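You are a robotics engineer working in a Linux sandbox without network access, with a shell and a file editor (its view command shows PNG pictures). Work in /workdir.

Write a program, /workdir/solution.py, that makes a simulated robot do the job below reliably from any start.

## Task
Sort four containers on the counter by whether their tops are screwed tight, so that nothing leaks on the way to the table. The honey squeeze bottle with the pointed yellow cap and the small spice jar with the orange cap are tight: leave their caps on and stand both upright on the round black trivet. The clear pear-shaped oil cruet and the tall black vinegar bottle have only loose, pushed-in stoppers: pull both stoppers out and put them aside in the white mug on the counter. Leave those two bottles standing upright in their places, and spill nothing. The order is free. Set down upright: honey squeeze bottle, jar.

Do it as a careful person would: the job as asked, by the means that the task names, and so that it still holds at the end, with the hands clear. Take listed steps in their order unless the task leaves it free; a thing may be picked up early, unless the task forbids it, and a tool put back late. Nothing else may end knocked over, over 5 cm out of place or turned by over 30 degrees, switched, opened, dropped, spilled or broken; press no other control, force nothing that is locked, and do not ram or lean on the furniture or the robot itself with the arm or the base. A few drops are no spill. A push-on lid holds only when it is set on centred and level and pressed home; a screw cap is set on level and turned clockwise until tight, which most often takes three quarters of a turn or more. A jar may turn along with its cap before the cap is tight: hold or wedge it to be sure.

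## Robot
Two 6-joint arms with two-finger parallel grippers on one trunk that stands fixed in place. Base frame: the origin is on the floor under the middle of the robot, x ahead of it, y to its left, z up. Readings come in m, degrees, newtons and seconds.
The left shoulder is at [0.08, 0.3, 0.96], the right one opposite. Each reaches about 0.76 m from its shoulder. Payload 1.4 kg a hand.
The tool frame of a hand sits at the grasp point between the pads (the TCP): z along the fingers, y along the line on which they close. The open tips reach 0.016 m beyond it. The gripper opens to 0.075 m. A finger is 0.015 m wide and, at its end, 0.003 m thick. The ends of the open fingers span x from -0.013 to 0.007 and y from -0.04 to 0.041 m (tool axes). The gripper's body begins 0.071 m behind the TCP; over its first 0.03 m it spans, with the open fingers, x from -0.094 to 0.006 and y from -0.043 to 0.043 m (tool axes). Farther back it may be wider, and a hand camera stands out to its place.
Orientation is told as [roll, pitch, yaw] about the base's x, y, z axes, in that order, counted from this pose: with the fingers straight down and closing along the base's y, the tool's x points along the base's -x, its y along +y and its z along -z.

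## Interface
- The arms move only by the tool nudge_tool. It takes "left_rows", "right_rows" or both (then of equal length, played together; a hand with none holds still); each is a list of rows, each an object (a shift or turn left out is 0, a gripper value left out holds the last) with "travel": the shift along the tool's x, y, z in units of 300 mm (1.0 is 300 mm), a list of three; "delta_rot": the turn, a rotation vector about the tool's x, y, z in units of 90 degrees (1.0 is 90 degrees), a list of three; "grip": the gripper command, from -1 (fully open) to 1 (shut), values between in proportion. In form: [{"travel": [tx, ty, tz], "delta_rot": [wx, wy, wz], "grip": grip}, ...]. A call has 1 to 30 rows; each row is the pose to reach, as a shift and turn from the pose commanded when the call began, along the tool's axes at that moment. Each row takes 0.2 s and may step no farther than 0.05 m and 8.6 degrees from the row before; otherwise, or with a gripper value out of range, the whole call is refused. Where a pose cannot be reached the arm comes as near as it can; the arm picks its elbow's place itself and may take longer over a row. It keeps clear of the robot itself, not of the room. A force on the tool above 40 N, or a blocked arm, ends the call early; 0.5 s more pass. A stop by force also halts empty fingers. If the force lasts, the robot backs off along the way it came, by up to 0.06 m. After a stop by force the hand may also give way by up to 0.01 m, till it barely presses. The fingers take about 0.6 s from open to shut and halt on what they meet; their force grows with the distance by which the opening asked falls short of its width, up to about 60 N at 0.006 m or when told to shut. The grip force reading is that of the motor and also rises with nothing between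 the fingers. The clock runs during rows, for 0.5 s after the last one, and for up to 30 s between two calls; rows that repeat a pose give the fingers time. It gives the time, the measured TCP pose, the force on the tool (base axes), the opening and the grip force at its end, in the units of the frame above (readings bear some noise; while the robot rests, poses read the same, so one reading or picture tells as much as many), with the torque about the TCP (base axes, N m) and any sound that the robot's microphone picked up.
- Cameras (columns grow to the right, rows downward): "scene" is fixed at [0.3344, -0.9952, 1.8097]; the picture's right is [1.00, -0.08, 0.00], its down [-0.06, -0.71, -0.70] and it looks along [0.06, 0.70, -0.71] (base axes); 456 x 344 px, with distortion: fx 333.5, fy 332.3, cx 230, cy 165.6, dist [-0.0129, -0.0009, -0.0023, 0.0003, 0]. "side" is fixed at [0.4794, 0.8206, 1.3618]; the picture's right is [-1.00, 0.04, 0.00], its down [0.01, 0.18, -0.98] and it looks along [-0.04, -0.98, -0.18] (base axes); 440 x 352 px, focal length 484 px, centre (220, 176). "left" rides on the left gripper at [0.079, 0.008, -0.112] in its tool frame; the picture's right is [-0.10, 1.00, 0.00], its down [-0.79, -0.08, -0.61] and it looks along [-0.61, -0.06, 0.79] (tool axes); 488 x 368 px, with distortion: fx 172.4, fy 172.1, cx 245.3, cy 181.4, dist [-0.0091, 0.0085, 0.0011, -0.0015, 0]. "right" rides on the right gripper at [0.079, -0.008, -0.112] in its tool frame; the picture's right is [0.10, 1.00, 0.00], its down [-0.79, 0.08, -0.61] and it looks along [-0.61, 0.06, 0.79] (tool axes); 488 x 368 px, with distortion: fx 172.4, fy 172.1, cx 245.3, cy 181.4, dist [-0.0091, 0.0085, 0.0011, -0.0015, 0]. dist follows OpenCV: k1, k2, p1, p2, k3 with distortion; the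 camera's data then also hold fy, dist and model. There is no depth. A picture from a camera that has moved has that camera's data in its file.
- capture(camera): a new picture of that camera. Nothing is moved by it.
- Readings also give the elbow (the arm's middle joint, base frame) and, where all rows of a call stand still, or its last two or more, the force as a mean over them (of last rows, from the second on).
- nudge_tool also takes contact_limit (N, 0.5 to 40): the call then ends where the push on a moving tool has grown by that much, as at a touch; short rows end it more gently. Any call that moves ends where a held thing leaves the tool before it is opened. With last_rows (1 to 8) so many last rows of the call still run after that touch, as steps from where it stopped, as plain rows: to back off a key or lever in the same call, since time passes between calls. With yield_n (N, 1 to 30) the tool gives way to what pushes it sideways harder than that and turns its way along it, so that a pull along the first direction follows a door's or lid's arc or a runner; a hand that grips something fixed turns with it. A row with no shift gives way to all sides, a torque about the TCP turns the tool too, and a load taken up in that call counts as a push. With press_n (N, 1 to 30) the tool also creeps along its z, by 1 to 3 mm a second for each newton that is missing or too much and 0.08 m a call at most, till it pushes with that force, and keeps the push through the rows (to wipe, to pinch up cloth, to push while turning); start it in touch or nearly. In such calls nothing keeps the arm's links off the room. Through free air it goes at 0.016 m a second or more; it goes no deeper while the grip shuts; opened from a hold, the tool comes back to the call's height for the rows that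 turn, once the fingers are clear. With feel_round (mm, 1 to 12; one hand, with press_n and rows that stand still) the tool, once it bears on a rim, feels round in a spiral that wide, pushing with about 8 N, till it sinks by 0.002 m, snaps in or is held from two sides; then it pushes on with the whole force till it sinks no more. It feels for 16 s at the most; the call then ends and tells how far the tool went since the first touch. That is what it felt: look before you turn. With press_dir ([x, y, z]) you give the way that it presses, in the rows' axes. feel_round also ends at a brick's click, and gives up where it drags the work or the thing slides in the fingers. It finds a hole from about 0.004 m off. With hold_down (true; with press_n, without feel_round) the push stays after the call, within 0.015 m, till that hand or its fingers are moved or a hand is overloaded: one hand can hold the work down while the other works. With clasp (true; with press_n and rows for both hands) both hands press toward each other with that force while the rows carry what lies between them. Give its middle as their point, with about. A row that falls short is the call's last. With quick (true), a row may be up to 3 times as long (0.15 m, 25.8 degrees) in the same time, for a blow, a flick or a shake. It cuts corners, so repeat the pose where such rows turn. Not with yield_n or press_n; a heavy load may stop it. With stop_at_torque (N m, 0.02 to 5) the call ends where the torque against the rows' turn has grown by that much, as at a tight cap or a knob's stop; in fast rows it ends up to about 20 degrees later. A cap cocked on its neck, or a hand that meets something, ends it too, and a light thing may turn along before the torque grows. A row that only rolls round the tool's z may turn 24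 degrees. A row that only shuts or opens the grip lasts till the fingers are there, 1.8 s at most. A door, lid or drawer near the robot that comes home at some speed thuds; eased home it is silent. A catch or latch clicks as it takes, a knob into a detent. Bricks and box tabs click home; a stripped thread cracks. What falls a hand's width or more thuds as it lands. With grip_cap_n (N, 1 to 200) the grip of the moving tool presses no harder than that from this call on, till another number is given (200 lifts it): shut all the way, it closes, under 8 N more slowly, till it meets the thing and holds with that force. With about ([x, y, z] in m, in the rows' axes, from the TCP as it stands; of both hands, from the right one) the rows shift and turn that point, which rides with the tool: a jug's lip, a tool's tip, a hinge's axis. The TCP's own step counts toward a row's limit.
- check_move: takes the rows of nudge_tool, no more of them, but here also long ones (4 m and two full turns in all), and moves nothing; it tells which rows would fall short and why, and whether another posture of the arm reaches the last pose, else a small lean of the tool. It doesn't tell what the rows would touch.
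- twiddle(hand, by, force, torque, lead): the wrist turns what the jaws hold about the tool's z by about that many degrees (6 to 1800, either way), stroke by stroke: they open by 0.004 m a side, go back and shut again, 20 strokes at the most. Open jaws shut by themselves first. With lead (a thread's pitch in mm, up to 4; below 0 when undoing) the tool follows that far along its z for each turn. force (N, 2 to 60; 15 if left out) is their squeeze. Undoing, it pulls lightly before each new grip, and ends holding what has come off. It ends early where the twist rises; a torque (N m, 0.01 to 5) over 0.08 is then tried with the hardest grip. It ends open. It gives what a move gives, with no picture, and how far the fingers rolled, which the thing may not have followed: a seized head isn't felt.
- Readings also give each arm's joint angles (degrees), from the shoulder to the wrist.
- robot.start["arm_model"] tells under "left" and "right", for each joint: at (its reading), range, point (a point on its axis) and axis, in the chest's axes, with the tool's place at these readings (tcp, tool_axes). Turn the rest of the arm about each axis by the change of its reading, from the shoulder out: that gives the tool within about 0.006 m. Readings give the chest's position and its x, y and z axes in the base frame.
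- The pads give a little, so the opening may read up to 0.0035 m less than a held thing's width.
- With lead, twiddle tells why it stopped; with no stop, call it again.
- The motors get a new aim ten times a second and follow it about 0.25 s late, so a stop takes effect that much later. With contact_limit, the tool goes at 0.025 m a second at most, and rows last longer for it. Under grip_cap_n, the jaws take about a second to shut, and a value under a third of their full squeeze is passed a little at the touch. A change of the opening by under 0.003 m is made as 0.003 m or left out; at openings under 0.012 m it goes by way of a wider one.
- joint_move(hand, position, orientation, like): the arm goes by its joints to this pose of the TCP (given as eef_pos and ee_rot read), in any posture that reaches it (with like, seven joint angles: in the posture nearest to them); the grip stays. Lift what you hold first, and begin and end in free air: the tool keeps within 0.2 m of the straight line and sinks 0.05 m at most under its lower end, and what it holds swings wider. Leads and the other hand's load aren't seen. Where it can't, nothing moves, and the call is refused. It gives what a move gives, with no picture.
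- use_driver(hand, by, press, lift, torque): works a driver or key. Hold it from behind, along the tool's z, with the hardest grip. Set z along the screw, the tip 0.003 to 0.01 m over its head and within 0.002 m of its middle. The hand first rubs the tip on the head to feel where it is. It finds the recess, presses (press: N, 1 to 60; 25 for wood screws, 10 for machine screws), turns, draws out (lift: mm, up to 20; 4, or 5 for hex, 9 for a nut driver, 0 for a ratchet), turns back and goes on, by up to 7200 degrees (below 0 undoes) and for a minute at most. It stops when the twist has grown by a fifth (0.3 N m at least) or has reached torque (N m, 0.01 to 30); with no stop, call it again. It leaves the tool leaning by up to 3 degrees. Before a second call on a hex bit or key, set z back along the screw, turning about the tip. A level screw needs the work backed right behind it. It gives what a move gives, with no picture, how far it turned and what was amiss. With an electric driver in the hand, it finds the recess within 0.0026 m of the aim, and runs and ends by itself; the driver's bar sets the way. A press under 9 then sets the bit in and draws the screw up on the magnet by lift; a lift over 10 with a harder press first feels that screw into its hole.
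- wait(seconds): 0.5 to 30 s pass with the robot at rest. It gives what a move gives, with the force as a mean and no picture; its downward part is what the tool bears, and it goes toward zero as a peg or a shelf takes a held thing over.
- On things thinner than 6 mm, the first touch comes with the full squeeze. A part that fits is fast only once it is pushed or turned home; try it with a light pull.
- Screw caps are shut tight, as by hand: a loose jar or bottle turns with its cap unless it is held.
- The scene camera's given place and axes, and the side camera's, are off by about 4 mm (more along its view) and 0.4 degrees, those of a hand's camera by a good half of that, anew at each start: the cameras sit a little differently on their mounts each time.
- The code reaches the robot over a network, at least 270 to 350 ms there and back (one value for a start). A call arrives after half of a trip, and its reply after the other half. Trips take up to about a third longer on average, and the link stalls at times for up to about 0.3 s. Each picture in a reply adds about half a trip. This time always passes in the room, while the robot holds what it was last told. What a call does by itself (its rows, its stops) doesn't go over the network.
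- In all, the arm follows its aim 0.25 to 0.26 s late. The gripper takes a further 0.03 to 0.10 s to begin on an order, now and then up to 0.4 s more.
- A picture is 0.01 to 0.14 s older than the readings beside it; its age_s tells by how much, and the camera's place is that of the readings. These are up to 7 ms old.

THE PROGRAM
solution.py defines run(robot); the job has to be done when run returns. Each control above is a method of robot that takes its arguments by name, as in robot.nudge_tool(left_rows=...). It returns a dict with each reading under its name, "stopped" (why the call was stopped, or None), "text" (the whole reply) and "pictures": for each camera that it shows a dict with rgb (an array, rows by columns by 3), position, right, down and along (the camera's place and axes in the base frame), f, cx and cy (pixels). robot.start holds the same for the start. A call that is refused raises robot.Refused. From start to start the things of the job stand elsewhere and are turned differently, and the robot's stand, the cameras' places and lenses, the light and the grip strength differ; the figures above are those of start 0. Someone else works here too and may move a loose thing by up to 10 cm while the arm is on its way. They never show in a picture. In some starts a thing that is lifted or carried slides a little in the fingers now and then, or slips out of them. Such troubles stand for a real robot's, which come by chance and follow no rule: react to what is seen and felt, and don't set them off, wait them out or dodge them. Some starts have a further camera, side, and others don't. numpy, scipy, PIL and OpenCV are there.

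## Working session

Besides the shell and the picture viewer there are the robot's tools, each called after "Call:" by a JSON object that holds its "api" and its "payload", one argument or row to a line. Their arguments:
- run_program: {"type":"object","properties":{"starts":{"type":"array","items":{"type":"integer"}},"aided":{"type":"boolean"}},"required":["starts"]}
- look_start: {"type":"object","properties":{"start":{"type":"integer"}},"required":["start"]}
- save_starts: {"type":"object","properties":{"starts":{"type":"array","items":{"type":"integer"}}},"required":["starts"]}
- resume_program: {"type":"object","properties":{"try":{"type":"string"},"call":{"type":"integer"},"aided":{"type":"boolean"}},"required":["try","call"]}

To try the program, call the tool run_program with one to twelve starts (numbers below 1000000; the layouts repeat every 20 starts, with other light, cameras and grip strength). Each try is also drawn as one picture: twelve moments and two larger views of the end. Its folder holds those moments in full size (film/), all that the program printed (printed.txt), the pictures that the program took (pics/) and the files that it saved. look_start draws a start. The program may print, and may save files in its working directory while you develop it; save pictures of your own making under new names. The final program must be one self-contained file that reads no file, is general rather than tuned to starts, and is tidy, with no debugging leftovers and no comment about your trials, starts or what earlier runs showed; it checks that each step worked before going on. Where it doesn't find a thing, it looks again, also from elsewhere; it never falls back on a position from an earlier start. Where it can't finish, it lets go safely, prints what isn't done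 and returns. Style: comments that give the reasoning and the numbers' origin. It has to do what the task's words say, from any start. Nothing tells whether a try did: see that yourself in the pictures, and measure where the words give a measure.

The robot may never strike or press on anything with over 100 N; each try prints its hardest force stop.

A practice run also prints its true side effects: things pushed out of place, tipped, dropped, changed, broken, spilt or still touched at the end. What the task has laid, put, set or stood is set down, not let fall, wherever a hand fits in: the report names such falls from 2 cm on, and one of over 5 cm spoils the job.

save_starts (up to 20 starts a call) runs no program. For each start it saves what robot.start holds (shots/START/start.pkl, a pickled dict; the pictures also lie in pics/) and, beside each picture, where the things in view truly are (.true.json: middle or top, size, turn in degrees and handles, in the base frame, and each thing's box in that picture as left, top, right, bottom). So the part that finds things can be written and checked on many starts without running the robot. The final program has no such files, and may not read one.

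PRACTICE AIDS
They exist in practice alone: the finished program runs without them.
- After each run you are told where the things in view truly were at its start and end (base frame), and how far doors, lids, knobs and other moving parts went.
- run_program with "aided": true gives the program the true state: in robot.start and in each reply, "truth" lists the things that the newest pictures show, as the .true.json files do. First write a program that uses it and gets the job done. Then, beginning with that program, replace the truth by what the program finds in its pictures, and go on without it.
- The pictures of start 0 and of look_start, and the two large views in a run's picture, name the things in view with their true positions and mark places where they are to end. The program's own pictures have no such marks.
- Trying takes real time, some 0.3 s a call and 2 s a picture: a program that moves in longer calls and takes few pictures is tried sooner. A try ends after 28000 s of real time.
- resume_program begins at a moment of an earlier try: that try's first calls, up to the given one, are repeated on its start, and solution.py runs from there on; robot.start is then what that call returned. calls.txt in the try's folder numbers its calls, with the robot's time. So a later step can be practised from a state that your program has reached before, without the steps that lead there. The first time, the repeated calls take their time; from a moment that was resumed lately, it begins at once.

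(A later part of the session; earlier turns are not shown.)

View /workdir/pics/e5.png

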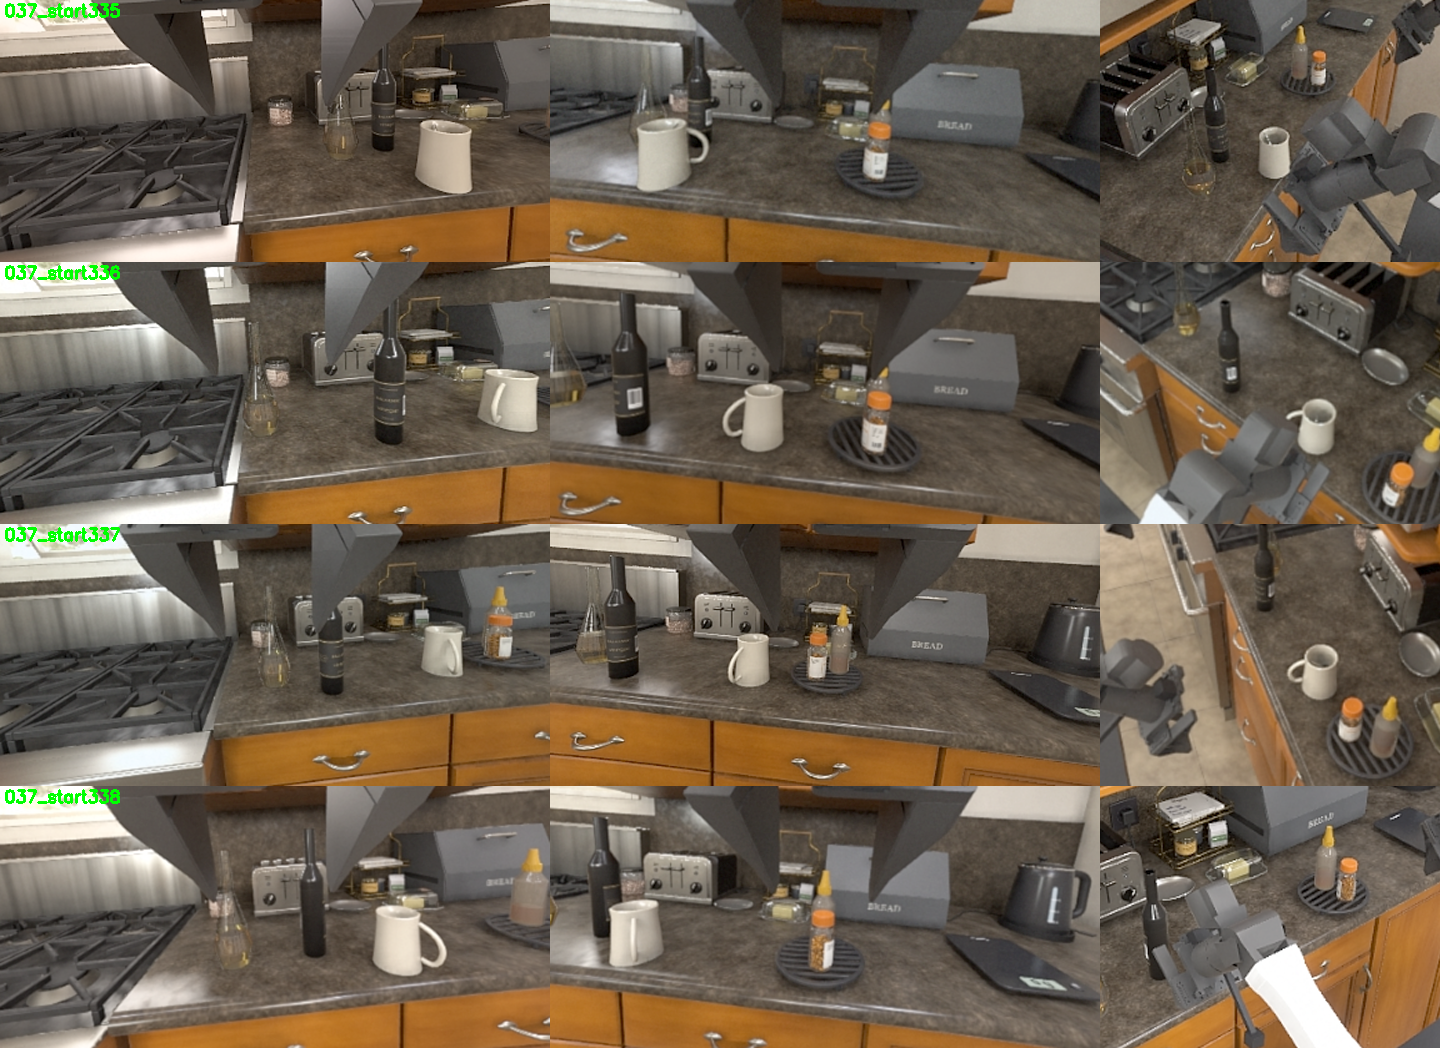

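View /workdir/pics/e6.png

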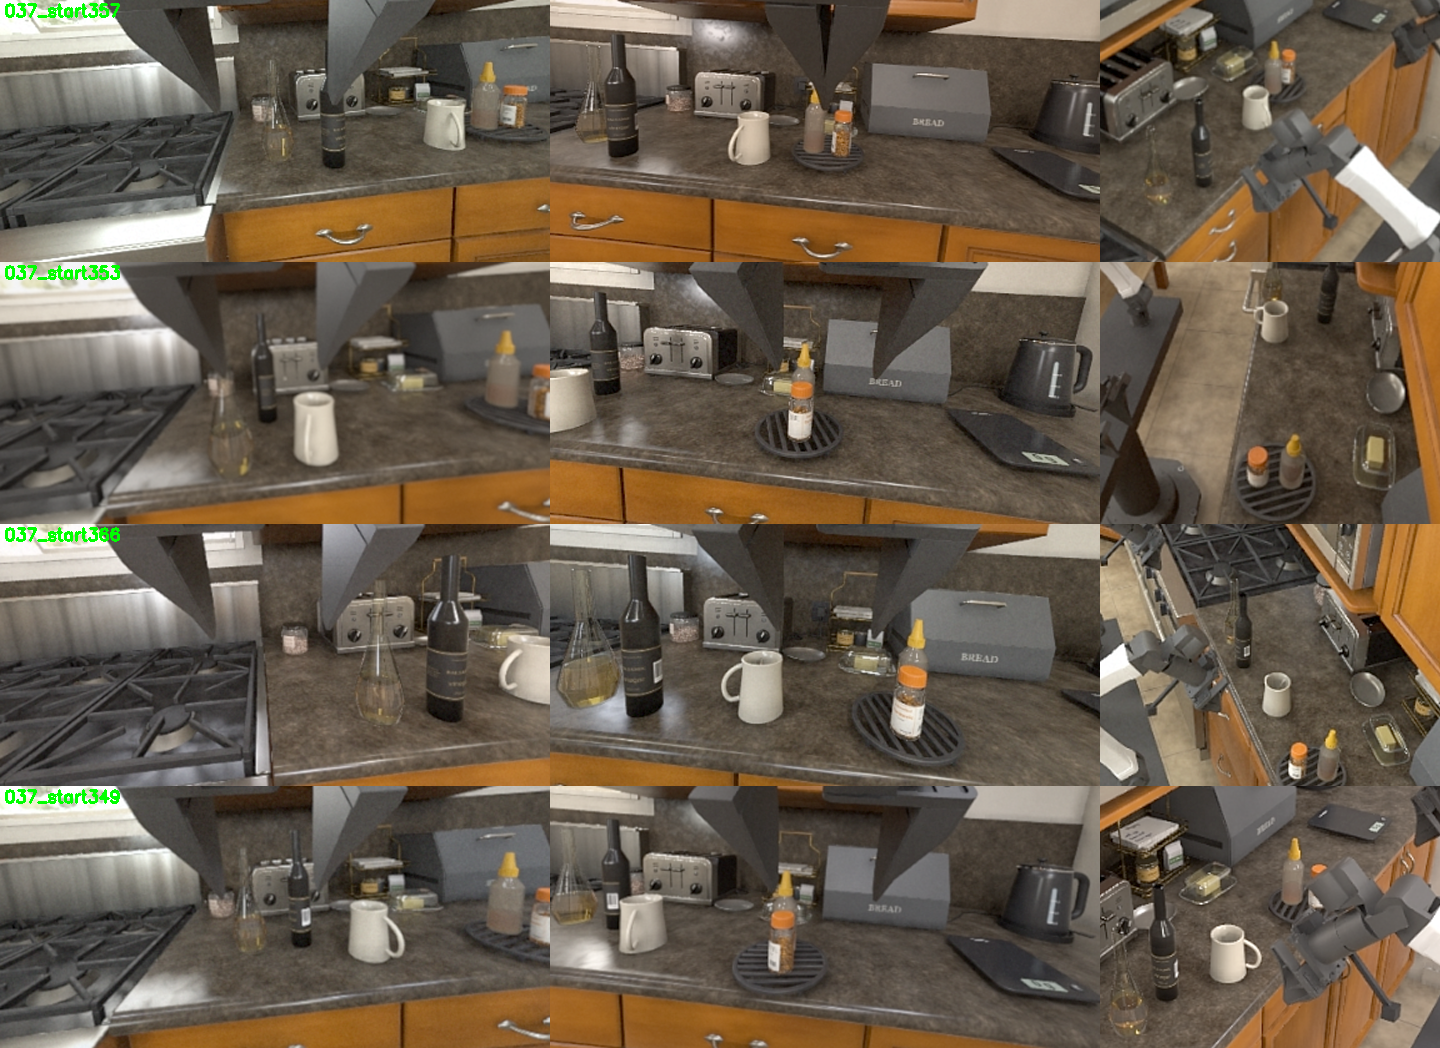

